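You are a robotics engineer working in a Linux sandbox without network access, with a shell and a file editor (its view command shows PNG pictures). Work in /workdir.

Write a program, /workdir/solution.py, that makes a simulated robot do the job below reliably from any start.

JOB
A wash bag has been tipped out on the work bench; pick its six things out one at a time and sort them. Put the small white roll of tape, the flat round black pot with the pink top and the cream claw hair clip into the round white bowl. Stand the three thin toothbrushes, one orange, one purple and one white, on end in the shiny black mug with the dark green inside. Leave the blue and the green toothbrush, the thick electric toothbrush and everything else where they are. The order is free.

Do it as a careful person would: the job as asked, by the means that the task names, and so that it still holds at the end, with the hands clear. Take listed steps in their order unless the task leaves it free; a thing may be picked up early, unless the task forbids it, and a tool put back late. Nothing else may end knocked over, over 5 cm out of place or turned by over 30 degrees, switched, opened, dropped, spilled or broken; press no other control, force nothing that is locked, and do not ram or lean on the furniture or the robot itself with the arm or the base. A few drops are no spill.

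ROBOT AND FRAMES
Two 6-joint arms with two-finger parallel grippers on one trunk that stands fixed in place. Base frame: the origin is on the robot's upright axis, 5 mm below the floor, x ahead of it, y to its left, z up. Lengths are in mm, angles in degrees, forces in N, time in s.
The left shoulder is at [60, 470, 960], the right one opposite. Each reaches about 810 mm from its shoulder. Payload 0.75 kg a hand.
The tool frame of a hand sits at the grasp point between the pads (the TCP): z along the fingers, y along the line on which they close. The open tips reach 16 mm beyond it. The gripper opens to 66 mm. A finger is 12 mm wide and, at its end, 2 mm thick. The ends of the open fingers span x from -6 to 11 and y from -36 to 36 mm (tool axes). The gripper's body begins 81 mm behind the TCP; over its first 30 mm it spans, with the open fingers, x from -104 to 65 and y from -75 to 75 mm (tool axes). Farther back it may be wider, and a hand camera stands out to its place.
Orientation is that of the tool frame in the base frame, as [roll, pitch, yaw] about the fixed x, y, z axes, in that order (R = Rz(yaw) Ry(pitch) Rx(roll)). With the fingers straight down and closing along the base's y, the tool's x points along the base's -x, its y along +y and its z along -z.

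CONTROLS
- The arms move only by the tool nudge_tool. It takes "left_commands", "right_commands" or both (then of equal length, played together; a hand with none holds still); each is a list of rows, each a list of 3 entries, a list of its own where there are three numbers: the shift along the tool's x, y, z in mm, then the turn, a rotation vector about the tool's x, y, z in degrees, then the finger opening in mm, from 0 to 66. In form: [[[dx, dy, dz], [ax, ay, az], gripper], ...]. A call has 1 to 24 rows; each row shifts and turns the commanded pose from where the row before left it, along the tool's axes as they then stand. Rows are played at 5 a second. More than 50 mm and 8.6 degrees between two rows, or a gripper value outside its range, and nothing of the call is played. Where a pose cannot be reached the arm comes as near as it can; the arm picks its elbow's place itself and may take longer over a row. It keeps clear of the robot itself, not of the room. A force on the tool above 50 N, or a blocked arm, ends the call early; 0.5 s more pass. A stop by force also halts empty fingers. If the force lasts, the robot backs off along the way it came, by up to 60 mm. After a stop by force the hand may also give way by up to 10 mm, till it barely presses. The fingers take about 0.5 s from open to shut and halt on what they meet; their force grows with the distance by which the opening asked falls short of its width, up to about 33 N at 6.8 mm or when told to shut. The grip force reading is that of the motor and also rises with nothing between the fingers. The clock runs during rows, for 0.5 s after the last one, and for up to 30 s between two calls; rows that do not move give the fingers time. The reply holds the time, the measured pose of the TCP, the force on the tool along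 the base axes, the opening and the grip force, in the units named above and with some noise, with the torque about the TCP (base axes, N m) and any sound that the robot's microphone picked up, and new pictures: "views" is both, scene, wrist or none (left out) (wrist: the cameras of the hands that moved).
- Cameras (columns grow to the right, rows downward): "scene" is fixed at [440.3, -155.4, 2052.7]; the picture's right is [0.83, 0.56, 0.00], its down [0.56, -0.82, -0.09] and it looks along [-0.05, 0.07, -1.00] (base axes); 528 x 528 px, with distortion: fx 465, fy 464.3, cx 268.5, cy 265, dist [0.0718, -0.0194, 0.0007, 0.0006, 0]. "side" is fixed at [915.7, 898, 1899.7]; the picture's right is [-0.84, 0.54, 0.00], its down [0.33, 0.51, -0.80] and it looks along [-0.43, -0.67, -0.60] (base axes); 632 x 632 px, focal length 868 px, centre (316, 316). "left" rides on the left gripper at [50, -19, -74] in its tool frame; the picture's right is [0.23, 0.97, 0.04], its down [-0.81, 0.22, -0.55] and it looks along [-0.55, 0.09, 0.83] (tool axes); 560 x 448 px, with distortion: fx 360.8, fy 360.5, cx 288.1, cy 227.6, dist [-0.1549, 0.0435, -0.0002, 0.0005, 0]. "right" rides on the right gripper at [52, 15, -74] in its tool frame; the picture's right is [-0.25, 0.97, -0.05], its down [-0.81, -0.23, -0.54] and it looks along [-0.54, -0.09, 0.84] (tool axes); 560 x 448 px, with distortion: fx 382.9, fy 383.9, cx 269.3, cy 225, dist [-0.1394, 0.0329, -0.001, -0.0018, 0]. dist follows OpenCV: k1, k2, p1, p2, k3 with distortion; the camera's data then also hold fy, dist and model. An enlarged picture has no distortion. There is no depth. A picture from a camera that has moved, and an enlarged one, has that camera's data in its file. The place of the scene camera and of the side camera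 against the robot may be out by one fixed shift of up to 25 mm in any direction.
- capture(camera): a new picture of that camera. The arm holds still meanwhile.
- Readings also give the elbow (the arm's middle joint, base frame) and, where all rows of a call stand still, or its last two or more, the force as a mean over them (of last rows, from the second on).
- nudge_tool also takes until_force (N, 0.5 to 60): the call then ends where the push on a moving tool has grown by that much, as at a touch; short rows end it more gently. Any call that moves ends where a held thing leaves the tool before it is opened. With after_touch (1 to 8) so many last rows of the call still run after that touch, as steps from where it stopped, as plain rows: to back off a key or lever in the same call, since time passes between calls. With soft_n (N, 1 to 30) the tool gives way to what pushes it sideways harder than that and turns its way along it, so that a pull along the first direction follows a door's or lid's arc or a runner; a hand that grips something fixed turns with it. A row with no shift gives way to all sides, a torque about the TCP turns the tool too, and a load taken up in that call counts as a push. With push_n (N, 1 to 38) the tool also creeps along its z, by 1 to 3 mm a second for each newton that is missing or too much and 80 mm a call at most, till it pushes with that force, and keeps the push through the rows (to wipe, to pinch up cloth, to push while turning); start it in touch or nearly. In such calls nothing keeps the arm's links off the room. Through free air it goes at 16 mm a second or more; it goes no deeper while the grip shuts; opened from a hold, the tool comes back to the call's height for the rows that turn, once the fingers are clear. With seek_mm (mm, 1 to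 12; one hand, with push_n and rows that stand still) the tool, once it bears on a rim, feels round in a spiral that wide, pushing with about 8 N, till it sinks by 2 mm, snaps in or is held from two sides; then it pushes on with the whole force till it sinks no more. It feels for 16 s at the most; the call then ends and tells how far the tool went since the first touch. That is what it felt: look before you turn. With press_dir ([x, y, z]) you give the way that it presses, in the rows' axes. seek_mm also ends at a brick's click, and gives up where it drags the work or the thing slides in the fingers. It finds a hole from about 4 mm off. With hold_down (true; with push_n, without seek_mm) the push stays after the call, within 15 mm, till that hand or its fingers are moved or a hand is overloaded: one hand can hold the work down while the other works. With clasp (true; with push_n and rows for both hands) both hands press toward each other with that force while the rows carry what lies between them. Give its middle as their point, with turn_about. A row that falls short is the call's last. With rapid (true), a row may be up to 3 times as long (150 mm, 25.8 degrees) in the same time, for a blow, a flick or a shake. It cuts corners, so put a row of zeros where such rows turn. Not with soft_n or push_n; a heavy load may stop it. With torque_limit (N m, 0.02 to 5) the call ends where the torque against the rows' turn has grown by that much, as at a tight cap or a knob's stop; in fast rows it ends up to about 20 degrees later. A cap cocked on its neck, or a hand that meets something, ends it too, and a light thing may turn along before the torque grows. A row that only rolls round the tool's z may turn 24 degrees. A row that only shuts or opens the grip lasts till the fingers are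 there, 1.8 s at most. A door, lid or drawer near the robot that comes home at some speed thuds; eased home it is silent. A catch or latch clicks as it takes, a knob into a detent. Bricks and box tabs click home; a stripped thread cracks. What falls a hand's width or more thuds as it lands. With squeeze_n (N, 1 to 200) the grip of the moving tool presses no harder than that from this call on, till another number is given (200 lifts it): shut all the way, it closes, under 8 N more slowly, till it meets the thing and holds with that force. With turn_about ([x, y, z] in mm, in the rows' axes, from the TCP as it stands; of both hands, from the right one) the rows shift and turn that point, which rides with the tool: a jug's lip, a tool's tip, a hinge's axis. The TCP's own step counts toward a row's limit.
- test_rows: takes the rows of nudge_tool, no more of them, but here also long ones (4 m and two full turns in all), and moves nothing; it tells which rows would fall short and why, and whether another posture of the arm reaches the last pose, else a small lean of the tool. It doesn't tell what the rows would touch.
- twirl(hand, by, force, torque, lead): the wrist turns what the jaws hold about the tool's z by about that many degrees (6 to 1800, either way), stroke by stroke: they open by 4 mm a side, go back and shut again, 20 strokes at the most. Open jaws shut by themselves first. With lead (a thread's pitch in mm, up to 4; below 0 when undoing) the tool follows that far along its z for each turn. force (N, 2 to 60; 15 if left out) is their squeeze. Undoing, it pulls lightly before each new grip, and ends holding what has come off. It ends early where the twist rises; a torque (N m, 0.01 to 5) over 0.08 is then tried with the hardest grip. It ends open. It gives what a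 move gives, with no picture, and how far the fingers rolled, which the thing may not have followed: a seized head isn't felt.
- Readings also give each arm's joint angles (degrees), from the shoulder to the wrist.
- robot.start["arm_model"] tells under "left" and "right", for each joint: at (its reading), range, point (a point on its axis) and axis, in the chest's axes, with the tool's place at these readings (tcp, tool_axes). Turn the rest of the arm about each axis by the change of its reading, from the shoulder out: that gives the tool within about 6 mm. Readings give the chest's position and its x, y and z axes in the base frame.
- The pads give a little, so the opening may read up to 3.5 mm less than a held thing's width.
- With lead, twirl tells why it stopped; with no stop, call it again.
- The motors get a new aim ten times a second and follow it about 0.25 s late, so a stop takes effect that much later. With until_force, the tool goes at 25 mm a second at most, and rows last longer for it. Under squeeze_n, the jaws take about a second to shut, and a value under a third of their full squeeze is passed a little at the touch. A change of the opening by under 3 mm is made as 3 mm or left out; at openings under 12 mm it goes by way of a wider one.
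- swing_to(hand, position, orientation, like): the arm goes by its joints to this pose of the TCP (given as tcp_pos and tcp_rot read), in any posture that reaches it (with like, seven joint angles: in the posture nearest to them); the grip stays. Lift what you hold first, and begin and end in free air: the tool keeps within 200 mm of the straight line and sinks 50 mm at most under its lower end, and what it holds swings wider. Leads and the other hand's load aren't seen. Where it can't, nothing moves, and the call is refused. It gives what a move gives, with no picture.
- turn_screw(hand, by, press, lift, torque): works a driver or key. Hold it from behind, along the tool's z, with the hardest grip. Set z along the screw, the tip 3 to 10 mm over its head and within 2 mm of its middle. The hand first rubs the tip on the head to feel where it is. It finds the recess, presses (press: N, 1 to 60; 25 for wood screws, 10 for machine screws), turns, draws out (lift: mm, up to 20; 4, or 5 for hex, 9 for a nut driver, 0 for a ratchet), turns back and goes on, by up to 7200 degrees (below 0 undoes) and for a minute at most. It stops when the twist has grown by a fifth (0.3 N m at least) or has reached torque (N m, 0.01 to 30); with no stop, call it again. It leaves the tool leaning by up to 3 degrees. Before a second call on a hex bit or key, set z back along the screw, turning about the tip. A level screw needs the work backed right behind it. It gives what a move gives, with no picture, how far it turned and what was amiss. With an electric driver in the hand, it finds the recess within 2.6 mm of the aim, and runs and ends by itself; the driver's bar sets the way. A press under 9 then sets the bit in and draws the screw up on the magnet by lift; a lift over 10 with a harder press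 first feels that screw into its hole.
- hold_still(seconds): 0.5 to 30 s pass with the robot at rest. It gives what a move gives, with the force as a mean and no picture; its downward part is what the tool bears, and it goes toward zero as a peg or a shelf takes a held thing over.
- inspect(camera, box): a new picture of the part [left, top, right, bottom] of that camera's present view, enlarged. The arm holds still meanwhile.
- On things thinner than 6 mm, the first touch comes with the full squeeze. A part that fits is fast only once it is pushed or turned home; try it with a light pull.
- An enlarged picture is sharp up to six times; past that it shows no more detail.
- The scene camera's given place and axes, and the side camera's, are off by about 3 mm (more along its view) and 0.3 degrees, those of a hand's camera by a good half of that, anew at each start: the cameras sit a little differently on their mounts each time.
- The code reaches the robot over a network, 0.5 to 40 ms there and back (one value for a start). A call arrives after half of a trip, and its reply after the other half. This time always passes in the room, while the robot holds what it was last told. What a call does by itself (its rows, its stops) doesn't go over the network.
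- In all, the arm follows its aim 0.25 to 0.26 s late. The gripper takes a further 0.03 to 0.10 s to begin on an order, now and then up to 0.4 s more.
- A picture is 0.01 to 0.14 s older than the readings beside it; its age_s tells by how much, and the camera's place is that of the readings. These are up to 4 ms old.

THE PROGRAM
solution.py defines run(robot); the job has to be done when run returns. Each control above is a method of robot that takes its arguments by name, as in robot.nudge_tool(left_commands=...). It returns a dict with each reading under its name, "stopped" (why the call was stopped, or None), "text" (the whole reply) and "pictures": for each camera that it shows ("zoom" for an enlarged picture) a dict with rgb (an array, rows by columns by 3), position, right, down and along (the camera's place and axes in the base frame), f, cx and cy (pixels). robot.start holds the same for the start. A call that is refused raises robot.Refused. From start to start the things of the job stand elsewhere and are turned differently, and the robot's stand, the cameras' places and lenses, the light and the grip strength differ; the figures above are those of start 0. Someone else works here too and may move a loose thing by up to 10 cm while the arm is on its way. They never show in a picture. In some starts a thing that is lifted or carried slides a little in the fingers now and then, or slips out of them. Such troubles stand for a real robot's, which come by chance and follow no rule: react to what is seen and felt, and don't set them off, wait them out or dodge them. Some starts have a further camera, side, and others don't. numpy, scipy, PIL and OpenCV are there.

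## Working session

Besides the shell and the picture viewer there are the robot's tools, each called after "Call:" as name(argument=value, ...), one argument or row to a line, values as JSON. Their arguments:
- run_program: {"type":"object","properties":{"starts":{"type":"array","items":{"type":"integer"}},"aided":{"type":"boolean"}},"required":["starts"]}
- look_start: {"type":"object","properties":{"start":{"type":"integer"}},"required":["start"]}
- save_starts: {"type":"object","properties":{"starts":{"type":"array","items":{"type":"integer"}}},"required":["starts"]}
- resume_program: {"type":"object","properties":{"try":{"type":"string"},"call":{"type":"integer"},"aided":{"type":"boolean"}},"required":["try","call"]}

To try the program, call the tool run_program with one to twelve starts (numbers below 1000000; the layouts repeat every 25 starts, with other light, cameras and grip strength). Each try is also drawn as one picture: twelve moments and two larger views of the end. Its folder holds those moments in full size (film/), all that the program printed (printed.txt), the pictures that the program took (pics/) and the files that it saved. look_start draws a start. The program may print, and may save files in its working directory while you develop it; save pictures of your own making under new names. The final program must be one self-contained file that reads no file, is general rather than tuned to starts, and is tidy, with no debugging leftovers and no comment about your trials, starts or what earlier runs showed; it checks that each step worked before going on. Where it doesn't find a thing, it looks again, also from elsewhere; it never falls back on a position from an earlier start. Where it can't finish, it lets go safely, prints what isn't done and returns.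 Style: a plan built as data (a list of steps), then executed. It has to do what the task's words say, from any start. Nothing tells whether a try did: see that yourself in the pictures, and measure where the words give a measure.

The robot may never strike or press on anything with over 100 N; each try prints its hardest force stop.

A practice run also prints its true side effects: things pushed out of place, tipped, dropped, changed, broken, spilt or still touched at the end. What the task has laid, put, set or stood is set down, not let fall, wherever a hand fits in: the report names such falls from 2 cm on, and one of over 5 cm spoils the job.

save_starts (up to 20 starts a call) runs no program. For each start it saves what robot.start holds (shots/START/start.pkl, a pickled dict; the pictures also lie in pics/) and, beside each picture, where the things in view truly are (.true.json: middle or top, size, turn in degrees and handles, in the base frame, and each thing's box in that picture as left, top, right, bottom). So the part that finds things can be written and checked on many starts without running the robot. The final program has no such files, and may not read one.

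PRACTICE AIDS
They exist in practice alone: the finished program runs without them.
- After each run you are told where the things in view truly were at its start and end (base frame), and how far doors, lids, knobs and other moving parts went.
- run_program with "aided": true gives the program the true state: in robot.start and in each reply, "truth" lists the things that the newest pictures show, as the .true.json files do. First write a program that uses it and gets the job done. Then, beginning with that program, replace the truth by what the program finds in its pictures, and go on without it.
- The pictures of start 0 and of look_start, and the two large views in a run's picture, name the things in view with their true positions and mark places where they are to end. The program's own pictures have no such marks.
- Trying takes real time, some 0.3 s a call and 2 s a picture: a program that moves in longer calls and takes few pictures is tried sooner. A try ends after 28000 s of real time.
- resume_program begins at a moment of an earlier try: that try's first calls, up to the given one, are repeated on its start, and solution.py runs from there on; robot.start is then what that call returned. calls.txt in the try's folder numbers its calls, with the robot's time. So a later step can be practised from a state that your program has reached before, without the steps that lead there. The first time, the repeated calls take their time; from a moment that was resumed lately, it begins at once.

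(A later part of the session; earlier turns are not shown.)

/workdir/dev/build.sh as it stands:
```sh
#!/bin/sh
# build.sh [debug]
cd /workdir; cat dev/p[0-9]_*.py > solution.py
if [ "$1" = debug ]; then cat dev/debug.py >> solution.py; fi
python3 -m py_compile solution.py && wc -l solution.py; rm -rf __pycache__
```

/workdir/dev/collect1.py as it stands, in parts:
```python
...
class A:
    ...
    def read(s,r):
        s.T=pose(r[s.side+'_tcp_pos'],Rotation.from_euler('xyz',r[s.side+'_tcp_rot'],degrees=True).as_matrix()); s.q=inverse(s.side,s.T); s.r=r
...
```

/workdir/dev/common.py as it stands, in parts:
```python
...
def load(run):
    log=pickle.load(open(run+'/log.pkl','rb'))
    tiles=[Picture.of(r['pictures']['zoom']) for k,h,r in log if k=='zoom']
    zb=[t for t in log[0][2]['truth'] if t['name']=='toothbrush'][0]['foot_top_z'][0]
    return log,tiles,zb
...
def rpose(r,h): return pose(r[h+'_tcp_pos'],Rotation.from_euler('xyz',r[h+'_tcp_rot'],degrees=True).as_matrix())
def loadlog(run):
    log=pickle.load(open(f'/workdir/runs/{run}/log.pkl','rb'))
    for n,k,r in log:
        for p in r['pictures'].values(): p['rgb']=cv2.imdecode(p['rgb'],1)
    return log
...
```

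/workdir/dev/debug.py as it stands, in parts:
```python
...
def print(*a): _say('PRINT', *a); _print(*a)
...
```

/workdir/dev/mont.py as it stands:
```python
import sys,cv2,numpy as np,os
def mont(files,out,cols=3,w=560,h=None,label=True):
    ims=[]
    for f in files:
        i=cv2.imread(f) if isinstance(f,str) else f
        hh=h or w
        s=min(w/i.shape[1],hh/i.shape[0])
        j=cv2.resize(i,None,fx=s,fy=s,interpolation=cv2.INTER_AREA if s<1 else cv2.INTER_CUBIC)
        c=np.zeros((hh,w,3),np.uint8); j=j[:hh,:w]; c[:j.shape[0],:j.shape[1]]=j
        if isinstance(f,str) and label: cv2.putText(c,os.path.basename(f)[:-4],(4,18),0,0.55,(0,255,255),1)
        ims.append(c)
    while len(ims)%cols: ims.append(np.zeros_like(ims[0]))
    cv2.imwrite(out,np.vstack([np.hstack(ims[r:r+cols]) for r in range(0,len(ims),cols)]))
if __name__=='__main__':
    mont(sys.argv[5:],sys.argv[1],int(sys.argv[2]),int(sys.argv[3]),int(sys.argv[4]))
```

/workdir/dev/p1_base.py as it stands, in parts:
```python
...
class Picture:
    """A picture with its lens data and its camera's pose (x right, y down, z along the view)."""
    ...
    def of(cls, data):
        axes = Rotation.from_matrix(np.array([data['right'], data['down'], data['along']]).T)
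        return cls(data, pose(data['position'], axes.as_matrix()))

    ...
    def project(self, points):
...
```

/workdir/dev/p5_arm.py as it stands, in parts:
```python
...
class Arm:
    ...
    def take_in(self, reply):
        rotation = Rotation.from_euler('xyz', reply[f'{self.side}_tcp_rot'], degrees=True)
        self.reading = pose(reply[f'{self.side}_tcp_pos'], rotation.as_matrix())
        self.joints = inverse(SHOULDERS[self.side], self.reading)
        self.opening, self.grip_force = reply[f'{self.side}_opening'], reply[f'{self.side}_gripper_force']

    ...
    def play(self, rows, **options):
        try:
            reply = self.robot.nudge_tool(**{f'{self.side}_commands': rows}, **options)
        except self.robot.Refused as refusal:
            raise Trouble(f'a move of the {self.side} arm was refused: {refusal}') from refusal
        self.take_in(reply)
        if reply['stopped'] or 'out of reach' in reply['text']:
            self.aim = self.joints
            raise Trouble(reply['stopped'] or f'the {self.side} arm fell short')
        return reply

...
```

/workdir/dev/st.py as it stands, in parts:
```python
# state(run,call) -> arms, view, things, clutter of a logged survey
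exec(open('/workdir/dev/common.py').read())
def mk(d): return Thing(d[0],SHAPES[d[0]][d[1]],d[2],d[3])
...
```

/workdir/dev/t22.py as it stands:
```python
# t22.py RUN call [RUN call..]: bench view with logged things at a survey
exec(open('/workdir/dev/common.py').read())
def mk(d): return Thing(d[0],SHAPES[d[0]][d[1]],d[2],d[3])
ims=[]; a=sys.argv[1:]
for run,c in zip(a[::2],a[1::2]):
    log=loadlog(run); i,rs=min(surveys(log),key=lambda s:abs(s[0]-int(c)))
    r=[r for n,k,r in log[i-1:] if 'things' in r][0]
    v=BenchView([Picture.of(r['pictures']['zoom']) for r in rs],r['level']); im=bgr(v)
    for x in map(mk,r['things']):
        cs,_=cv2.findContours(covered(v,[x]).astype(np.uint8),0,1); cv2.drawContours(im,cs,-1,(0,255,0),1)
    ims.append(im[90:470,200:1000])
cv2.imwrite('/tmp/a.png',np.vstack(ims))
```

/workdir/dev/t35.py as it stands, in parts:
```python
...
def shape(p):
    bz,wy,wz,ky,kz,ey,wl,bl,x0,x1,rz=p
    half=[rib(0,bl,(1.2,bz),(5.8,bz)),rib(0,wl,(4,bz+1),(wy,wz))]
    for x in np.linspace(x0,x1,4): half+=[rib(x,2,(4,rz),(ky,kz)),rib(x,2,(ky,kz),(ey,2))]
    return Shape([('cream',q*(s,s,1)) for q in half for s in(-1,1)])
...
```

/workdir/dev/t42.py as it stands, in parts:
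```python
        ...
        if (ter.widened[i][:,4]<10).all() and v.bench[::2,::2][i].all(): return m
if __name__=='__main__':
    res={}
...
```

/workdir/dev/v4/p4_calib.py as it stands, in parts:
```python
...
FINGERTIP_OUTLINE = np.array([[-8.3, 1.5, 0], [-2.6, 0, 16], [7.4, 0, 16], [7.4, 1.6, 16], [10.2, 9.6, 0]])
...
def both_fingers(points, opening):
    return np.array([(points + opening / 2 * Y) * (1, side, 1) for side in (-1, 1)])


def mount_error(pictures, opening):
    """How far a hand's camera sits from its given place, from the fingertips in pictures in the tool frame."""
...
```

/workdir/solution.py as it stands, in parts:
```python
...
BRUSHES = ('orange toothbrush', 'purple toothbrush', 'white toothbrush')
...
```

Call:
run_program(
  starts=[1026,34,1000,1002,1005,1023],
  aided=true,
)

```text
start 1026: the program ran to its end; ended at 314 s after 211 calls; force stops 0; side effects: none; picture: runs/024_start1026/film.png
truly, at the start (base frame, mm): tape roll middle [459.0, 81.0, 831.0], turned 105.0 degrees; washing bowl middle [384.0, 279.0, 845.0], turned 65.0 degrees; gel pot middle [344.0, -12.0, 825.0], turned 69.0 degrees; hair clip middle [348.0, -78.0, 835.0], turned 7.0 degrees; toothbrush middle [594.0, -14.0, 824.0], turned -2.0 degrees; tooth mug middle [504.0, -154.0, 865.0], turned 127.0 degrees; toothbrush middle [476.0, 68.0, 824.0], turned 95.0 degrees; toothbrush middle [428.0, 59.0, 824.0], turned 111.0 degrees; fifth hair clip jaw middle [347.0, -91.0, 835.0], turned to -0.0 degrees (shut 0.0, open 45.0); battery tester middle [562.0, 78.0, 831.0], turned -80.0 degrees; battery tester slider middle [585.0, 48.0, 844.0], slid to -0.0 (shut 0.0, open 13.0); saline bottle cap middle [638.0, -94.0, 908.0],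 turned -64.0 degrees; rechargeable battery middle [624.0, 220.0, 828.0], turned -84.0 degrees; comb middle [534.0, 392.0, 819.0], turned -77.0 degrees; saline bottle middle [638.0, -94.0, 865.0], turned -64.0 degrees; dental drawer middle [468.0, 187.0, 692.0], slid to 0.0 (shut 0.0, open 311.0)
truly, at the end (base frame, mm): tape roll middle [382.0, 281.0, 829.0], turned 46.0 degrees; washing bowl middle [384.0, 279.0, 845.0], turned 65.0 degrees; gel pot middle [383.0, 276.0, 845.0], turned 62.0 degrees; hair clip middle [360.0, 256.0, 867.0], turned 176.0 degrees; toothbrush middle [509.0, -132.0, 896.0], turned 41.0 degrees; tooth mug middle [504.0, -154.0, 865.0], turned 127.0 degrees; toothbrush middle [524.0, -146.0, 896.0], turned -10.0 degrees; toothbrush middle [522.0, -167.0, 897.0], turned 2.0 degrees; second monday morning lid middle [409.0, -604.0, 837.0], turned to -0.0 degrees (shut 0.0, open 115.0); second tuesday morning lid middle [413.0, -630.0, 837.0], turned to -0.0 degrees (shut 0.0, open 115.0); cleaning cloth middle [377.0, 604.0, 820.0], its own corners [[469.0, 548.0, 820.0], [434.0, 691.0, 820.0], [289.0, 659.0, 820.0], [325.0, 515.0, 821.0]], 100% lying open; second wednesday morning lid middle [416.0, -656.0, 837.0], turned to -0.0 degrees (shut 0.0, open 115.0); second thursday morning lid middle [420.0, -682.0, 837.0], turned to -0.0 degrees (shut 0.0, open 115.0); second friday morning lid middle [423.0, -708.0, 837.0], turned to -0.0 degrees (shut 0.0, open 115.0); morning pill organiser middle [423.0, -681.0, 827.0], turned -82.0 degrees; second saturday morning lid middle [427.0, -734.0, 837.0], turned to -0.0 degrees (shut 0.0, open 115.0)
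truly, parts that move: fifth hair clip jaw turns from 0 (shut) to 45 (open) degrees: -0 at the start, -0 to -0 on the way, -0 at the end; battery tester slider slides from 0 (shut) to 13 (open) mm: -0 at the start, -0 to -0 on the way, -0 at the end; dental drawer slides from 0 (shut) to 311 (open) mm: 0 at the start, 0 to 0 on the way, 0 at the end; second monday morning lid turns from 0 (shut) to 115 (open) degrees: -0 at the start, -0 to -0 on the way, -0 at the end; second tuesday morning lid turns from 0 (shut) to 115 (open) degrees: -0 at the start, -0 to -0 on the way, -0 at the end; second wednesday morning lid turns from 0 (shut) to 115 (open) degrees: -0 at the start, -0 to -0 on the way, -0 at the end; pill crusher lever turns from -75 (shut) to 0 (open) degrees: -75 at the start, -75 to -75 on the way, -75 at the end; second thursday morning lid turns from 0 (shut) to 115 (open) degrees: -0 at the start, -0 to -0 on the way, -0 at the end

start 34: the program ran to its end; ended at 308 s after 208 calls; force stops 0; side effects: none; picture: runs/024_start34/film.png
truly, at the start (base frame, mm): tape roll middle [455.0, -79.0, 918.0], turned 92.0 degrees; washing bowl middle [398.0, 143.0, 939.0], turned 148.0 degrees; gel pot middle [368.0, -44.0, 915.0], turned 11.0 degrees; hair clip middle [339.0, -123.0, 927.0], turned 162.0 degrees; toothbrush middle [516.0, -108.0, 913.0], turned 84.0 degrees; tooth mug middle [420.0, -441.0, 957.0], turned 44.0 degrees; toothbrush middle [486.0, -121.0, 913.0], turned 86.0 degrees; toothbrush middle [439.0, -132.0, 913.0], turned 101.0 degrees; fifth hair clip jaw middle [346.0, -108.0, 926.0], turned to -0.0 degrees (shut 0.0, open 45.0); cleaning cloth middle [433.0, 490.0, 908.0], its own corners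 [[530.0, 419.0, 908.0], [504.0, 581.0, 908.0], [341.0, 558.0, 908.0], [367.0, 396.0, 908.0]], 100% lying open; folded glasses middle [482.0, 675.0, 926.0], turned -101.0 degrees; pill crusher lever middle [623.0, -385.0, 1005.0], turned to -75.0 degrees (shut -75.0, open 0.0); battery tester slider middle [631.0, -174.0, 935.0], slid to -0.0 (shut 0.0, open 15.0)
truly, at the end (base frame, mm): tape roll middle [421.0, 121.0, 938.0], turned 31.0 degrees; washing bowl middle [401.0, 144.0, 939.0], turned 148.0 degrees; gel pot middle [417.0, 143.0, 919.0], turned 68.0 degrees; hair clip middle [374.0, 164.0, 942.0], turned 34.0 degrees; toothbrush middle [383.0, -451.0, 1004.0], turned 163.0 degrees; tooth mug middle [420.0, -441.0, 957.0], turned 44.0 degrees; toothbrush middle [444.0, -445.0, 993.0], turned 23.0 degrees; toothbrush middle [438.0, -428.0, 991.0], turned 17.0 degrees; cleaning cloth middle [433.0, 490.0, 908.0], its own corners [[530.0, 419.0, 908.0], [504.0, 581.0, 908.0], [341.0, 558.0, 908.0], [367.0, 396.0, 908.0]], 100% lying open; folded glasses middle [482.0, 675.0, 926.0], turned -101.0 degrees; second monday morning lid middle [358.0, -850.0, 926.0], turned to -0.0 degrees (shut 0.0, open 115.0); second tuesday morning lid middle [359.0, -878.0, 926.0], turned to -0.0 degrees (shut 0.0, open 115.0); second wednesday morning lid middle [360.0, -906.0, 926.0], turned to -0.0 degrees (shut 0.0, open 115.0); pill crusher lever middle [623.0, -385.0, 1005.0], turned to -75.0 degrees (shut -75.0, open 0.0); tablet middle [613.0, -613.0, 912.0], turned -125.0 degrees
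truly, parts that move: fifth hair clip jaw turns from 0 (shut) to 45 (open) degrees: -0 at the start, -0 to -0 on the way, -0 at the end; pill crusher lever turns from -75 (shut) to 0 (open) degrees: -75 at the start, -75 to -75 on the way, -75 at the end; battery tester slider slides from 0 (shut) to 15 (open) mm: -0 at the start, -0 to -0 on the way, -0 at the end; second monday morning lid turns from 0 (shut) to 115 (open) degrees: -0 at the start, -0 to -0 on the way, -0 at the end; second tuesday morning lid turns from 0 (shut) to 115 (open) degrees: -0 at the start, -0 to -0 on the way, -0 at the end; second wednesday morning lid turns from 0 (shut) to 115 (open) degrees: -0 at the start, -0 to -0 on the way, -0 at the end

start 1000: the program ran to its end; ended at 443 s after 328 calls; force stops 0; side effects: none; picture: runs/024_start1000/film.png
truly, at the start (base frame, mm): tape roll middle [513.0, -63.0, 925.0], turned 82.0 degrees; washing bowl middle [537.0, 234.0, 941.0], turned -5.0 degrees; gel pot middle [418.0, -39.0, 920.0], turned 81.0 degrees; hair clip middle [477.0, -240.0, 930.0], turned 162.0 degrees; toothbrush middle [566.0, -97.0, 919.0], turned 82.0 degrees; tooth mug middle [502.0, -413.0, 964.0], turned -167.0 degrees; toothbrush middle [595.0, -116.0, 919.0], turned -95.0 degrees; toothbrush middle [486.0, -78.0, 919.0], turned 84.0 degrees; cleaning cloth middle [521.0, 527.0, 914.0], its own corners [[613.0, 449.0, 914.0], [599.0, 614.0, 914.0], [434.0, 603.0, 914.0], [448.0, 438.0, 915.0]], 100% lying open; fifth hair clip jaw middle [483.0, -228.0, 930.0], turned to -0.0 degrees (shut 0.0, open 45.0); folded glasses middle [584.0, 710.0, 933.0], turned -105.0 degrees; saline bottle cap middle [649.0, -193.0, 1014.0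], turned -41.0 degrees
truly, at the end (base frame, mm): tape roll middle [536.0, 215.0, 924.0], turned 26.0 degrees; washing bowl middle [537.0, 235.0, 941.0], turned -4.0 degrees; gel pot middle [538.0, 257.0, 933.0], turned -110.0 degrees; hair clip middle [538.0, 209.0, 952.0], turned -180.0 degrees; toothbrush middle [524.0, -404.0, 999.0], turned -6.0 degrees; tooth mug middle [502.0, -413.0, 964.0], turned -167.0 degrees; toothbrush middle [504.0, -440.0, 1001.0], turned -45.0 degrees; toothbrush middle [525.0, -425.0, 1000.0], turned 3.0 degrees; second monday morning lid middle [345.0, -813.0, 933.0], turned to -0.0 degrees (shut 0.0, open 115.0); cleaning cloth middle [521.0, 527.0, 914.0], its own corners [[613.0, 449.0, 914.0], [599.0, 614.0, 914.0], [434.0, 603.0, 914.0], [448.0, 438.0, 915.0]], 100% lying open; second tuesday morning lid middle [344.0, -841.0, 933.0], turned to -0.0 degrees (shut 0.0, open 115.0); second wednesday morning lid middle [343.0, -869.0, 933.0], turned to -0.0 degrees (shut 0.0, open 115.0); folded glasses middle [584.0, 710.0, 933.0], turned -105.0 degrees; morning pill organiser middle [346.0, -897.0, 921.0], turned -91.0 degrees
truly, parts that move: fifth hair clip jaw turns from 0 (shut) to 45 (open) degrees: -0 at the start, -0 to 0.4 on the way, -0 at the end; second monday morning lid turns from 0 (shut) to 115 (open) degrees: -0 at the start, -0 to -0 on the way, -0 at the end; dental drawer slides from 0 (shut) to 348 (open) mm: 0 at the start, 0 to 0 on the way, 0 at the end; pill crusher lever turns from -75 (shut) to 0 (open) degrees: -75 at the start, -75 to -75 on the way, -75 at the end; battery tester slider slides from 0 (shut) to 15 (open) mm: -0 at the start, -0 to -0 on the way, -0 at the end; second tuesday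 morning lid turns from 0 (shut) to 115 (open) degrees: -0 at the start, -0 to -0 on the way, -0 at the end; second wednesday morning lid turns from 0 (shut) to 115 (open) degrees: -0 at the start, -0 to -0 on the way, -0 at the end; second thursday morning lid turns from 0 (shut) to 115 (open) degrees: -0 at the start, -0 to -0 on the way, -0 at the end

start 1002: the program ran to its end; ended at 343 s after 305 calls; force stops 0; side effects: none; picture: runs/024_start1002/film.png
truly, at the start (base frame, mm): tape roll middle [535.0, -143.0, 922.0], turned 88.0 degrees; washing bowl middle [527.0, 112.0, 934.0], turned -139.0 degrees; gel pot middle [431.0, -134.0, 913.0], turned -155.0 degrees; hair clip middle [401.0, -265.0, 924.0], turned -57.0 degrees; toothbrush middle [584.0, -176.0, 912.0], turned 90.0 degrees; tooth mug middle [536.0, -502.0, 957.0], turned 62.0 degrees; toothbrush middle [550.0, -169.0, 912.0], turned 88.0 degrees; toothbrush middle [510.0, -169.0, 912.0], turned 84.0 degrees; fifth hair clip jaw middle [389.0, -271.0, 923.0], turned to -0.0 degrees (shut 0.0, open 45.0); cleaning cloth middle [506.0, 445.0, 907.0], its own corners [[603.0, 373.0, 907.0], [578.0, 536.0, 907.0], [414.0, 515.0, 907.0], [439.0, 351.0, 908.0]], 100% lying open; folded glasses middle [558.0, 631.0, 926.0], turned -102.0 degrees
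truly, at the end (base frame, mm): tape roll middle [541.0, 103.0, 916.0], turned -168.0 degrees; washing bowl middle [527.0, 111.0, 934.0], turned -139.0 degrees; gel pot middle [538.0, 102.0, 933.0], turned -166.0 degrees; hair clip middle [497.0, 101.0, 949.0], turned -125.0 degrees; toothbrush middle [552.0, -519.0, 988.0], turned -17.0 degrees; tooth mug middle [535.0, -502.0, 957.0], turned 62.0 degrees; toothbrush middle [510.0, -491.0, 992.0], turned 155.0 degrees; toothbrush middle [541.0, -480.0, 992.0], turned 107.0 degrees; cleaning cloth middle [506.0, 445.0, 907.0], its own corners [[603.0, 373.0, 907.0], [578.0, 536.0, 907.0], [414.0, 515.0, 907.0], [439.0, 351.0, 908.0]], 100% lying open; folded glasses middle [558.0, 631.0, 926.0], turned -102.0 degrees; second monday morning lid middle [419.0, -903.0, 926.0], turned to -0.0 degrees (shut 0.0, open 115.0)
truly, parts that move: fifth hair clip jaw turns from 0 (shut) to 45 (open) degrees: -0 at the start, -0 to -0 on the way, -0 at the end; second monday morning lid turns from 0 (shut) to 115 (open) degrees: -0 at the start, -0 to -0 on the way, -0 at the end; battery tester slider slides from 0 (shut) to 15 (open) mm: -0 at the start, -0 to -0 on the way, -0 at the end; pill crusher lever turns from -75 (shut) to 0 (open) degrees: -75 at the start, -75 to -75 on the way, -75 at the end; dental drawer slides from 0 (shut) to 348 (open) mm: 0 at the start, 0 to 0 on the way, 0 at the end
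stopped in row 5 (right hand): the held thing left the tool; the commanded pose is now the measured one

start 1005: the program ran to its end; ended at 389 s after 311 calls; force stops 0; side effects: none; picture: runs/024_start1005/film.png
truly, at the start (base frame, mm): tape roll middle [494.0, 108.0, 923.0], turned 91.0 degrees; washing bowl middle [400.0, 295.0, 938.0], turned -10.0 degrees; gel pot middle [383.0, 149.0, 914.0], turned 155.0 degrees; hair clip middle [424.0, -20.0, 926.0], turned -58.0 degrees; toothbrush middle [573.0, 97.0, 913.0], turned -100.0 degrees; tooth mug middle [519.0, -221.0, 958.0], turned -124.0 degrees; toothbrush middle [513.0, 86.0, 913.0], turned 87.0 degrees; toothbrush middle [478.0, 82.0, 913.0], turned 91.0 degrees; second monday morning lid middle [408.0, -658.0, 926.0], turned to -0.0 degrees (shut 0.0, open 115.0); second tuesday morning lid middle [411.0, -686.0, 926.0], turned to -0.0 degrees (shut 0.0, open 115.0); fifth hair clip jaw middle [409.0, -26.0, 926.0], turned to -0.0 degrees (shut 0.0, open 45.0); second wednesday morning lid middle [413.0, -713.0, 926.0], turned to -0.0 degrees (shut 0.0, open 115.0); second thursday morning lid middle [415.0, -741.0, 926.0], turned to -0.0 degrees (shut 0.0, open 115.0); morning pill organiser middle [418.0, -741.0, 915.0], turned -85.0 degrees; second friday morning lid middle [417.0, -768.0, 926.0], turned to -0.0 degrees (shut 0.0, open 115.0); tablet middle [617.0, -444.0, 912.0], turned -85.0 degrees
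truly, at the end (base frame, mm): tape roll middle [386.0, 264.0, 918.0], turned 79.0 degrees; washing bowl middle [389.0, 288.0, 938.0], turned -11.0 degrees; gel pot middle [383.0, 309.0, 928.0], turned -122.0 degrees; hair clip middle [432.0, 295.0, 943.0], turned -101.0 degrees; toothbrush middle [523.0, -197.0, 993.0], turned 47.0 degrees; tooth mug middle [519.0, -221.0, 958.0], turned -124.0 degrees; toothbrush middle [534.0, -207.0, 991.0], turned 49.0 degrees; toothbrush middle [546.0, -220.0, 995.0], turned 41.0 degrees; second monday morning lid middle [408.0, -658.0, 926.0], turned to -0.0 degrees (shut 0.0, open 115.0); second tuesday morning lid middle [411.0, -686.0, 926.0], turned to -0.0 degrees (shut 0.0, open 115.0); second wednesday morning lid middle [413.0, -713.0, 926.0], turned to -0.0 degrees (shut 0.0, open 115.0); second thursday morning lid middle [415.0, -741.0, 926.0], turned to -0.0 degrees (shut 0.0, open 115.0); cleaning cloth middle [442.0, 694.0, 908.0], its own corners [[541.0, 626.0, 908.0], [510.0, 788.0, 908.0], [347.0, 760.0, 908.0], [378.0, 598.0, 908.0]], 100% lying open; morning pill organiser middle [418.0, -741.0, 915.0], turned -85.0 degrees; second friday morning lid middle [417.0, -768.0, 926.0], turned to -0.0 degrees (shut 0.0, open 115.0); fifth hair clip jaw middle [421.0, 292.0, 954.0], turned to -0.0 degrees (shut 0.0, open 45.0)
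truly, parts that move: second monday morning lid turns from 0 (shut) to 115 (open) degrees: -0 at the start, -0 to -0 on the way, -0 at the end; second tuesday morning lid turns from 0 (shut) to 115 (open) degrees: -0 at the start, -0 to -0 on the way, -0 at the end; fifth hair clip jaw turns from 0 (shut) to 45 (open) degrees: -0 at the start, -0 to 24.4 on the way, -0 at the end; second wednesday morning lid turns from 0 (shut) to 115 (open) degrees: -0 at the start, -0 to -0 on the way, -0 at the end; second thursday morning lid turns from 0 (shut) to 115 (open) degrees: -0 at the start, -0 to -0 on the way, -0 at the end; second friday morning lid turns from 0 (shut) to 115 (open) degrees: -0 at the start, -0 to -0 on the way, -0 at the end; second saturday morning lid turns from 0 (shut) to 115 (open) degrees: -0 at the start, -0 to -0 on the way, -0 at the end; pill crusher lever turns from -75 (shut) to 0 (open) degrees: -75 at the start, -75 to -75 on the way, -75 at the end

start 1023: the program ran to its end; ended at 332 s after 248 calls; force stops 0; side effects: none; picture: runs/024_start1023/film.png
truly, at the start (base frame, mm): tape roll middle [516.0, -116.0, 922.0], turned 99.0 degrees; washing bowl middle [445.0, 109.0, 939.0], turned -51.0 degrees; gel pot middle [455.0, -131.0, 917.0], turned -171.0 degrees; hair clip middle [372.0, -154.0, 928.0], turned 175.0 degrees; toothbrush middle [547.0, -151.0, 916.0], turned 81.0 degrees; tooth mug middle [496.0, -384.0, 961.0], turned -164.0 degrees; toothbrush middle [598.0, -167.0, 916.0], turned -87.0 degrees; toothbrush middle [495.0, -162.0, 916.0], turned 93.0 degrees; fifth hair clip jaw middle [375.0, -140.0, 928.0], turned to -0.0 degrees (shut 0.0, open 45.0); cleaning cloth middle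 [465.0, 461.0, 912.0], its own corners [[564.0, 392.0, 912.0], [535.0, 555.0, 912.0], [371.0, 528.0, 912.0], [401.0, 365.0, 912.0]], 100% lying open; folded glasses middle [511.0, 649.0, 930.0], turned -100.0 degrees
truly, at the end (base frame, mm): tape roll middle [467.0, 112.0, 921.0], turned 121.0 degrees; washing bowl middle [446.0, 109.0, 939.0], turned -52.0 degrees; gel pot middle [425.0, 106.0, 930.0], turned 82.0 degrees; hair clip middle [415.0, 94.0, 956.0], turned 65.0 degrees; toothbrush middle [459.0, -395.0, 1009.0], turned 166.0 degrees; tooth mug middle [496.0, -384.0, 961.0], turned -164.0 degrees; toothbrush middle [498.0, -361.0, 996.0], turned 107.0 degrees; toothbrush middle [482.0, -366.0, 993.0], turned 108.0 degrees; cleaning cloth middle [465.0, 461.0, 912.0], its own corners [[564.0, 392.0, 912.0], [535.0, 555.0, 912.0], [371.0, 528.0, 912.0], [401.0, 365.0, 912.0]], 100% lying open; second monday morning lid middle [417.0, -886.0, 931.0], turned to -0.0 degrees (shut 0.0, open 115.0)
truly, parts that move: fifth hair clip jaw turns from 0 (shut) to 45 (open) degrees: -0 at the start, -0 to -0 on the way, -0 at the end; second monday morning lid turns from 0 (shut) to 115 (open) degrees: -0 at the start, -0 to -0 on the way, -0 at the end; battery tester slider slides from 0 (shut) to 15 (open) mm: -0 at the start, -0 to -0 on the way, -0 at the end; pill crusher lever turns from -75 (shut) to 0 (open) degrees: -75 at the start, -75 to -75 on the way, -75 at the end
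```

```bash
cd /workdir && export OMP_NUM_THREADS=1; python3 - <<'E'
import pickle,glob,numpy as np
for d in sorted(glob.glob('runs/018_*/log.pkl')+glob.glob('runs/02[34]_*/log.pkl')):
    L=pickle.load(open(d,'rb')); T={}
    for n,k,r in L[-12:]:
        if n=='inspect':
            for t in r.get('truth') or []: T[(t['name'],tuple(t.get('centre',())))]=t
    m=[t for t in T.values() if t['name']=='tooth mug'][0]
    print(d.split('/')[1],[(round(np.hypot(*np.subtract(t['centre'],m['centre'])[:2])),t['tilt'],round(t['foot_top_z'][0]-m['foot_top_z'][0])) for t in T.values() if t['name']=='toothbrush' and np.hypot(*np.subtract(t['centre'],m['centre'])[:2])<60])
E
python3 dev/t22.py 024_start1023 248 024_start34 208 024_start1026 211
```

```text
018_start300 [(22, 77, 2), (22, 58, 3), (27, 59, 4)]
018_start305 [(25, 60, 3), (26, 93, 1), (23, 55, 3)]
018_start309 [(23, 57, 3), (37, 87, 3), (20, 53, 4)]
018_start312 [(26, 62, 3), (26, 63, 3), (20, 53, 4)]
018_start316 [(24, 66, 2), (38, 87, 3), (20, 58, 3)]
018_start318 [(25, 60, 3), (29, 63, 4), (22, 95, 1)]
018_start321 [(27, 59, 4), (23, 57, 3), (25, 57, 3)]
018_start323 [(29, 60, 4), (26, 67, 3), (24, 90, 2)]
023_start1012 [(24, 80, 2), (24, 76, 2), (21, 64, 2)]
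023_start1019 [(32, 89, 2), (21, 55, 3), (20, 92, 1)]
023_start1020 [(21, 72, 2), (19, 88, 2), (19, 54, 4)]
023_start1026 [(20, 55, 3), (20, 53, 4)]
023_start1037 [(24, 90, 2), (24, 55, 4), (22, 92, 1)]
023_start31 [(23, 57, 3), (23, 58, 2), (26, 96, 1)]
023_start34 [(36, 81, 3), (33, 90, 2), (22, 87, 1)]
023_start402 [(26, 58, 4), (31, 87, 2), (23, 91, 2)]
024_start1000 [(24, 55, 4), (27, 68, 2), (26, 58, 3)]
024_start1002 [(24, 89, 2), (27, 91, 2), (23, 62, 3)]
024_start1005 [(24, 56, 4), (21, 53, 4), (27, 61, 3)]
024_start1023 [(39, 87, 4), (23, 55, 4), (23, 98, 1)]
024_start1026 [(23, 77, 2), (22, 57, 3), (22, 56, 4)]
024_start34 [(38, 86, 3), (24, 58, 3), (22, 54, 3)]
```

View /tmp/a.png

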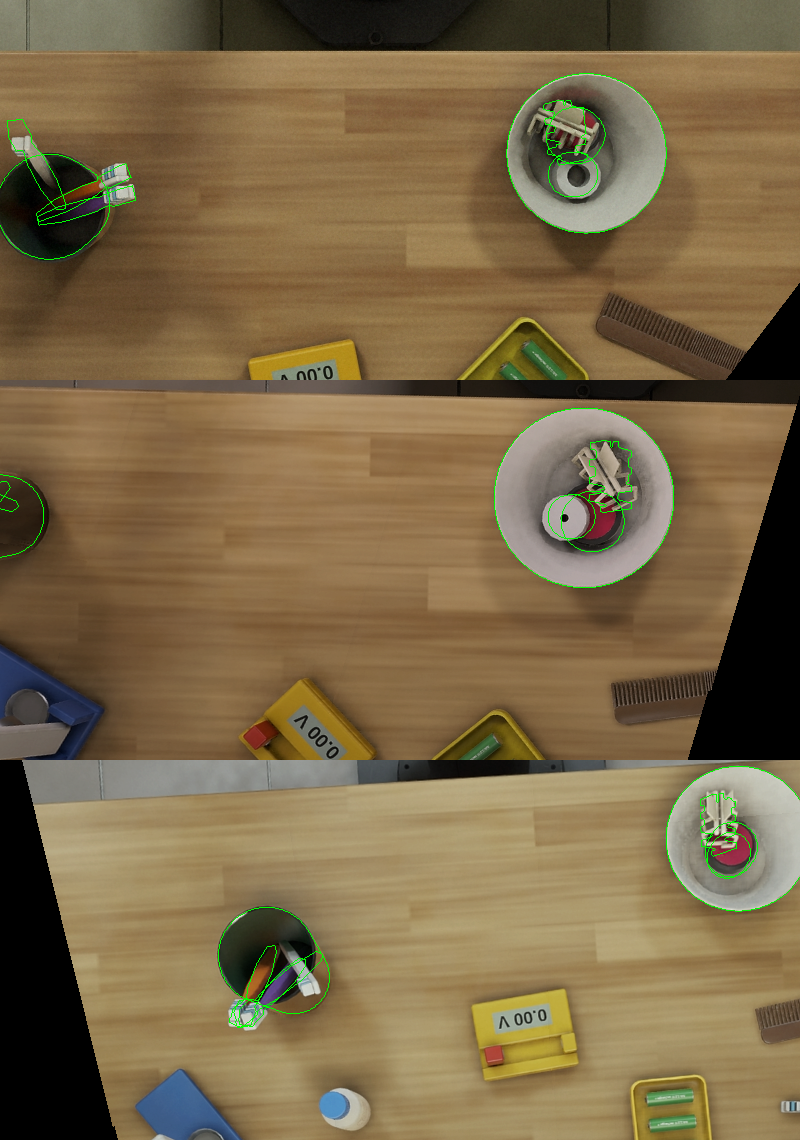

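```bash
cd /workdir && sh dev/build.sh debug && cat >> solution.py <<'E'


AWKWARD = 40
_gf, _seen = grasps_for, set()
def grasps_for(thing):
    if thing.name in BRUSHES and thing.name not in _seen:
        _seen.add(thing.name)
        thing = replace(thing, shape=replace(thing.shape, holds=tuple(h for h in thing.shape.holds if h.skew)))
    return _gf(thing)
E
```

```text
1578 solution.py
```

Call:
run_program(
  starts=[1026,1008],
  aided=true,
)

```text
start 1026: the program ran to its end; ended at 333 s after 237 calls; force stops 0; side effects: none; picture: runs/025_start1026/film.png
truly, at the start (base frame, mm): tape roll middle [459.0, 81.0, 831.0], turned 105.0 degrees; washing bowl middle [384.0, 279.0, 845.0], turned 65.0 degrees; gel pot middle [344.0, -12.0, 825.0], turned 69.0 degrees; hair clip middle [348.0, -78.0, 835.0], turned 7.0 degrees; toothbrush middle [594.0, -14.0, 824.0], turned -2.0 degrees; tooth mug middle [504.0, -154.0, 865.0], turned 127.0 degrees; toothbrush middle [476.0, 68.0, 824.0], turned 95.0 degrees; toothbrush middle [428.0, 59.0, 824.0], turned 111.0 degrees; fifth hair clip jaw middle [347.0, -91.0, 835.0], turned to -0.0 degrees (shut 0.0, open 45.0); battery tester middle [562.0, 78.0, 831.0], turned -80.0 degrees; battery tester slider middle [585.0, 48.0, 844.0], slid to -0.0 (shut 0.0, open 13.0); saline bottle cap middle [638.0, -94.0, 908.0], turned -64.0 degrees; rechargeable battery middle [624.0, 220.0, 828.0], turned -84.0 degrees; comb middle [534.0, 392.0, 819.0], turned -77.0 degrees; saline bottle middle [638.0, -94.0, 865.0], turned -64.0 degrees; dental drawer middle [468.0, 187.0, 692.0], slid to 0.0 (shut 0.0, open 311.0)
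truly, at the end (base frame, mm): tape roll middle [361.0, 275.0, 829.0], turned 100.0 degrees; washing bowl middle [377.0, 278.0, 845.0], turned 65.0 degrees; gel pot middle [377.0, 275.0, 845.0], turned -177.0 degrees; hair clip middle [348.0, 287.0, 863.0], turned 163.0 degrees; toothbrush middle [503.0, -178.0, 898.0], turned -50.0 degrees; tooth mug middle [504.0, -154.0, 865.0], turned 127.0 degrees; toothbrush middle [524.0, -148.0, 896.0], turned -13.0 degrees; toothbrush middle [522.0, -168.0, 897.0], turned -3.0 degrees; second monday morning lid middle [409.0, -604.0, 837.0], turned to -0.0 degrees (shut 0.0, open 115.0); second tuesday morning lid middle [413.0, -630.0, 837.0], turned to -0.0 degrees (shut 0.0, open 115.0); cleaning cloth middle [377.0, 604.0, 820.0], its own corners [[469.0, 548.0, 820.0], [434.0, 691.0, 820.0], [289.0, 659.0, 820.0], [325.0, 515.0, 821.0]], 100% lying open; second wednesday morning lid middle [416.0, -656.0, 837.0], turned to -0.0 degrees (shut 0.0, open 115.0); second thursday morning lid middle [420.0, -682.0, 837.0], turned to -0.0 degrees (shut 0.0, open 115.0); second friday morning lid middle [423.0, -708.0, 837.0], turned to -0.0 degrees (shut 0.0, open 115.0); morning pill organiser middle [423.0, -681.0, 827.0], turned -82.0 degrees; second saturday morning lid middle [427.0, -734.0, 837.0], turned to -0.0 degrees (shut 0.0, open 115.0)
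truly, parts that move: fifth hair clip jaw turns from 0 (shut) to 45 (open) degrees: -0 at the start, -0 to -0 on the way, -0 at the end; battery tester slider slides from 0 (shut) to 13 (open) mm: -0 at the start, -0 to -0 on the way, -0 at the end; dental drawer slides from 0 (shut) to 311 (open) mm: 0 at the start, 0 to 0 on the way, 0 at the end; second monday morning lid turns from 0 (shut) to 115 (open) degrees: -0 at the start, -0 to -0 on the way, -0 at the end; second tuesday morning lid turns from 0 (shut) to 115 (open) degrees: -0 at the start, -0 to -0 on the way, -0 at the end; second wednesday morning lid turns from 0 (shut) to 115 (open) degrees: -0 at the start, -0 to -0 on the way, -0 at the end; pill crusher lever turns from -75 (shut) to 0 (open) degrees: -75 at the start, -75 to -75 on the way, -75 at the end; second thursday morning lid turns from 0 (shut) to 115 (open) degrees: -0 at the start, -0 to -0 on the way, -0 at the end
there is no safe way to bring the orange toothbrush to the mug
there is no safe way to bring the purple toothbrush to the mug
there is no safe way to bring the white toothbrush to the mug
the purple toothbrush is no longer where it was

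start 1008: the program ran to its end; ended at 1058 s after 757 calls; force stops 7, the hardest at 50 N; side effects: none; picture: runs/025_start1008/film.png
truly, at the start (base frame, mm): tape roll middle [534.0, 38.0, 840.0], turned 96.0 degrees; washing bowl middle [484.0, 309.0, 853.0], turned 76.0 degrees; gel pot middle [421.0, 3.0, 832.0], turned -179.0 degrees; hair clip middle [478.0, -77.0, 843.0], turned -149.0 degrees; toothbrush middle [580.0, 63.0, 830.0], turned 102.0 degrees; tooth mug middle [587.0, -181.0, 871.0], turned -60.0 degrees; toothbrush middle [546.0, 19.0, 830.0], turned 101.0 degrees; toothbrush middle [518.0, 14.0, 830.0], turned 100.0 degrees; fifth hair clip jaw middle [473.0, -64.0, 842.0], turned to -0.0 degrees (shut 0.0, open 45.0)
truly, at the end (base frame, mm): tape roll middle [486.0, 290.0, 835.0], turned 10.0 degrees; washing bowl middle [484.0, 305.0, 853.0], turned 76.0 degrees; gel pot middle [485.0, 286.0, 852.0], turned 94.0 degrees; hair clip middle [483.0, 334.0, 852.0], turned -179.0 degrees; toothbrush middle [594.0, 65.0, 830.0], turned 88.0 degrees; tooth mug middle [587.0, -181.0, 871.0], turned -60.0 degrees; toothbrush middle [610.0, -185.0, 901.0], turned -40.0 degrees; toothbrush middle [601.0, -195.0, 899.0], turned -44.0 degrees; cleaning cloth middle [437.0, 563.0, 826.0], its own corners [[532.0, 510.0, 826.0], [491.0, 653.0, 826.0], [346.0, 614.0, 826.0], [388.0, 470.0, 827.0]], 100% lying open; second monday morning lid middle [520.0, -657.0, 843.0], turned to -0.0 degrees (shut 0.0, open 115.0); folded glasses middle [461.0, 736.0, 843.0], turned -94.0 degrees; second tuesday morning lid middle [525.0, -683.0, 843.0], turned to -0.0 degrees (shut 0.0, open 115.0); second wednesday morning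 lid middle [529.0, -708.0, 843.0], turned to -0.0 degrees (shut 0.0, open 115.0); second thursday morning lid middle [534.0, -734.0, 843.0], turned to -0.0 degrees (shut 0.0, open 115.0)
truly, parts that move: fifth hair clip jaw turns from 0 (shut) to 45 (open) degrees: -0 at the start, -0 to -0 on the way, -0 at the end; pill crusher lever turns from -75 (shut) to 0 (open) degrees: -75 at the start, -75 to -75 on the way, -75 at the end; second monday morning lid turns from 0 (shut) to 115 (open) degrees: -0 at the start, -0 to -0 on the way, -0 at the end; second tuesday morning lid turns from 0 (shut) to 115 (open) degrees: -0 at the start, -0 to -0 on the way, -0 at the end; second wednesday morning lid turns from 0 (shut) to 115 (open) degrees: -0 at the start, -0 to -0 on the way, -0 at the end; dental drawer slides from 0 (shut) to 315 (open) mm: 0 at the start, 0 to 0 on the way, 0 at the end; battery tester slider slides from 0 (shut) to 13 (open) mm: -0 at the start, -0 to -0 on the way, -0 at the end; tablet drawer slides from 0 (shut) to 315 (open) mm: 0 at the start, 0 to 0 on the way, 0 at the end
not get down beside the pot
the fingers did not get down beside the pot
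stopped in row 4 (left hand): the held thing left the tool; the commanded pose is now the measured one
the clip is no longer where it was
there is no safe way to bring the orange toothbrush to the mug
there is no safe way to bring the purple toothbrush to the mug
there is no safe way to bring the white toothbrush to the mug
the fingers did not get down beside the pot
the fingers did not get down beside the pot
the fingers did not get down beside the pot
the fingers did not get down beside the pot
the fingers did not get down beside the orange toothbrush
the fingers did not get down beside the orange toothbrush
stopped in row 1 (left hand): the force on the tool passed its limit at 50 N (the readings are from after the stop); the commanded pose is now the measured one
the fingers did not get down beside the purple toothbrush
the fingers did not get down beside the purple toothbrush
the fingers did not get down beside the purple toothbrush
stopped in row 1 (left hand): the force on the tool passed its limit at 50 N (the readings are from after the stop); the commanded pose is now the measured one
the fingers did not get down beside the white toothbrush
the fingers did not get down beside the white toothbrush
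stopped in row 1 (left hand): the force on the tool passed its limit at 50 N (the readings are from after the stop); the commanded pose is now the measured one
stopped in row 1 (left hand): the force on the tool passed its limit at 50 N (the readings are from after the stop); the commanded pose is now the measured one
stopped in row 1 (left hand): the force on the tool passed its limit at 50 N (the readings are from after the stop); the commanded pose is now the measured one
the fingers did not get down beside the white toothbrush
the fingers did not get down beside the white toothbrush
the fingers did not get down beside the white toothbrush
the fingers did not get down beside the white toothbrush
stopped in row 1 (left hand): the force on the tool passed its limit at 50 N (the readings are from after the stop); the commanded pose is now the measured one
the fingers did not get down beside the white toothbrush
the fingers did not get down beside the white toothbrush
the fingers did not get down beside the white toothbrush
the fingers did not get down beside the white toothbrush
the fingers did not get down beside the white toothbrush
not done: the white toothbrush is not in the mug
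```

```bash
cd /workdir; head -42 runs/025_start1008/debug.txt | cut -c1-270; grep sight runs/025_start1008/debug.txt | awk '{print $4,$5}' | sort | uniq -c
```

```text
[15 21s] sight left True 0.77 [-10.6   3.   43.   -4.3   0.6   1.8]
[15 21s] sight left True 0.84 [-2.2 -7.5  5.7  0.2  0.3 -0. ]
[15 21s] sight left True 0.85 [-3.   0.6  6.7 -0.1 -0.   0.1]
[22 39s] sight right True 0.73 [ -6.9 -10.    9.   -1.8   3.2  -5.1]
[22 39s] sight right True 0.78 [ 2.6  2.1  1.2 -0.2  0.2  0.2]
[22 39s] sight right True 0.80 [ 1.9 -2.2 -0.7 -0.2  0.3  0.3]
[22 39s] view 3.7s bowl[475,310,0]/1 mug[580,-181,0]/-28 pot[414,5,0]/1 tape[526,41,8]/0 oran[511,16,0]/100 purp[538,21,0]/101 whit[572,64,0]/102 clip[468,-70,0]/31
[22 39s] bearings 12.6s level 836.6 [(3, array([  0.6,   0. ,  -0.1,  -3.4,  -2.1,  -2.6, -15.9,   7.1,  24.4])), (3, array([ 0.3,  0.1, -0.1, -0.3,  3.7,  5.2,  4.7, -0.9, 13.9]))]
[22 39s] MOVE tape left final cost 3.4 3.0s grasp [0.  0.  9.8] [0.5, -0.0, -0.87] open 54 q [-49.  54.  51.  28.  57. 122.] [-19.  29.  92. -10.  58. -99.] goal [475. 289. 848.]
[25 58s] sight left True 0.82 [ 4.3  0.1  0.2 -0.1  0.1 -0.1]
[25 58s]   snapped tape [-1.6  0.2  0. ] 0.99 vis 0.93 was 0.50
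[27 60s]   creep 14 miss [0.2 0.9 1.8] turn [-0.3 -0.2 -0.3]
[28 61s]   creep 4 miss [ 0.8 -0.3 -1.4] turn [-0.6 -0.6 -0.4]
[31 63s]   creep 0 miss [-2.3  1.6 -5.6] turn [-0.5  0.3 -0.3]
[32 64s]   grip 0 -> 39.6
[37 77s] sight left True 0.70 [-2.7 -1.7 -2.2  0.1  0.   0. ]
[37 77s]   snapped bowl [1.7 1.6 0. ] 0.86 vis 0.95 was 0.67
[38 79s]   creep 62 miss [ 0.   0.4 -0.3] turn [ 2.   3.7 -0.2]
[39 80s]   creep 50 miss [ 0.3 -0.2  0.4] turn [ 1.5  2.8 -0.2]
[40 81s]   creep 30 miss [-0.1 -0.7  2.5] turn [ 0.8  1.3 -0.1]
[41 82s]   creep 10 miss [-0.6 -0.8  0.6] turn [0.7 0.2 0. ]
[42 82s]   creep 0 miss [-0.5 -1.2 -0.7] turn [ 0.4 -0.2 -0. ]
[42 82s]   creep 0 miss [-0.5 -1.2 -0.7] turn [ 0.4 -0.2 -0. ]
[44 84s]   grip 54 -> 54.0
[52 90s]   new_area bowl 2128
[52 90s] view 0.4s bowl[476,306,0]/8 mug[580,-181,0]/-28 pot[414,5,0]/1 oran[511,16,0]/100 purp[542,12,0]/101 whit[572,64,0]/102 clip[468,-70,0]/31 tape*[476,290,4]/0
[52 90s] MOVE pot left final cost 2.7 1.5s grasp [0. 0. 8.] [-0.0, -0.26, -0.97] open 66 q [ -49.   49.   58.   -8.   64. -133.] [-27.  33.  84.  18.  73.  61.] goal [476. 321. 857.]
[54 99s] sight left False 0.29 [-11.7  11.9  16.2 -10.6  -6.7  -1.6]
[54 99s]   snapped pot [-0.1  1.4  0. ] 0.06 vis 0.93 was 0.04
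[54 99s] PRINT the pot is no longer where it was
[61 104s] view 0.5s bowl[476,306,0]/8 mug[580,-181,0]/-28 pot[420,82,0]/9 oran[511,16,0]/100 purp[542,12,0]/101 whit[572,64,0]/102 clip[468,-70,0]/31 tape*[476,290,4]/0
[61 104s] MOVE pot left final cost 2.9 1.7s grasp [0. 0. 8.] [0.13, -0.22, -0.97] open 66 q [-47.  36.  82.   2.  49.   9.] [-18.  28.  93. -14.  58.  84.] goal [476. 291. 857.]
[63 113s] sight left True 0.73 [ 0.2  7.2 -3.2 -0.2 -0.5 -0.1]
[63 113s]   snapped pot [ 0.5 -7.9  0. ] 0.92 vis 0.93 was 0.26
[64 114s]   creep 18 miss [ 0.8 -1.  -1.8] turn [ 1.9  1.7 -0. ]
[65 115s]   creep 4 miss [-0.7  0.5 -3.5] turn [ 1.9  1.8 -0. ]
[68 117s] STOPPED stopped in row 1 (left hand): the force on the tool passed its limit at 50 N (the readings are from after the stop); the commanded pose is now the measured one
[68 117s] PRINT stopped in row 1 (left hand): the force on the tool passed its limit at 50 N (the readings are from after the stop); the commanded pose is now the measured one
[75 122s] view 0.3s bowl[476,306,0]/8 mug[580,-181,0]/-28 pot[420,82,0]/9 oran[511,16,0]/100 purp[542,12,0]/101 whit[572,64,0]/102 clip[468,-70,0]/31 tape*[476,290,4]/0
[75 122s] MOVE pot left final cost 2.9 1.4s grasp [0. 0. 8.] [-0.22, -0.13, -0.97] open 66 q [-42.  49.  59. -12.  78. 107.] [-18.  28.  93. -14.  59.  84.] goal [476. 291. 857.]
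[77 131s] sight left False 0.81 [ 9.5  4.3 -2.3 -0.5 -0.3  0.1]
[77 131s]   snapped pot [-2.6 -1.1  0. ] 0.39 vis 0.93 was 0.33
     16 left False
     26 left True
     10 right True
```

```bash
cd /workdir && export OMP_NUM_THREADS=1; cat > dev/t45.py <<'E'
# t45.py RUN side : fingertip fit
exec(open('/workdir/dev/common.py').read())
def looks(log,side):
    out=[]
    for n,k,r in log:
        if n=='nudge_tool' and side in r['pictures']:
            p=Picture.of(r['pictures'][side]); out.append((replace(p,frame=np.linalg.inv(rpose(r,side))@p.frame),r[side+'_opening']))
    return out
if __name__=='__main__':
    log=loadlog(sys.argv[1]); L=looks(log,sys.argv[2])[:3]
    e=mount_error([p for p,o in L],L[0][1]); print(e,L[0][0].eye,[o for p,o in L])
    ims=[]
    for p,o in L:
        im=p.data['rgb'][...,::-1].copy()
        for err,col in ((e,(0,255,0)),(0*e,(0,0,255))):
            for f in both_fingers(FINGERTIP_OUTLINE,o): cv2.polylines(im,[np.round(p.project(f-err)).astype(np.int32)],False,col,1)
        ims.append(im)
    cv2.imwrite('/tmp/a.png',np.hstack(ims))
E
python3 dev/t45.py 025_start1008 left; python3 -c "
import numpy as np; o=np.load('/workdir/dev/offs.npy'); o=o.reshape(-1,o.shape[-1]); print(o.shape,o.std(0),np.sort(np.abs(o),0)[-5:])"
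```

```text
[-3.3 -1.   6.7] [ 48.6  -7.6 -71.3] [65.9, 65.9, 65.9]
(80, 3) [1.57485166 1.56736334 2.25394363] [[3.50926271 3.3650436  3.66127751]
 [3.81597767 3.39570006 4.51209869]
 [3.85480715 4.08229222 4.67228188]
 [3.86543868 4.31828286 6.63300027]
 [4.17496281 5.06241349 9.59254262]]
```

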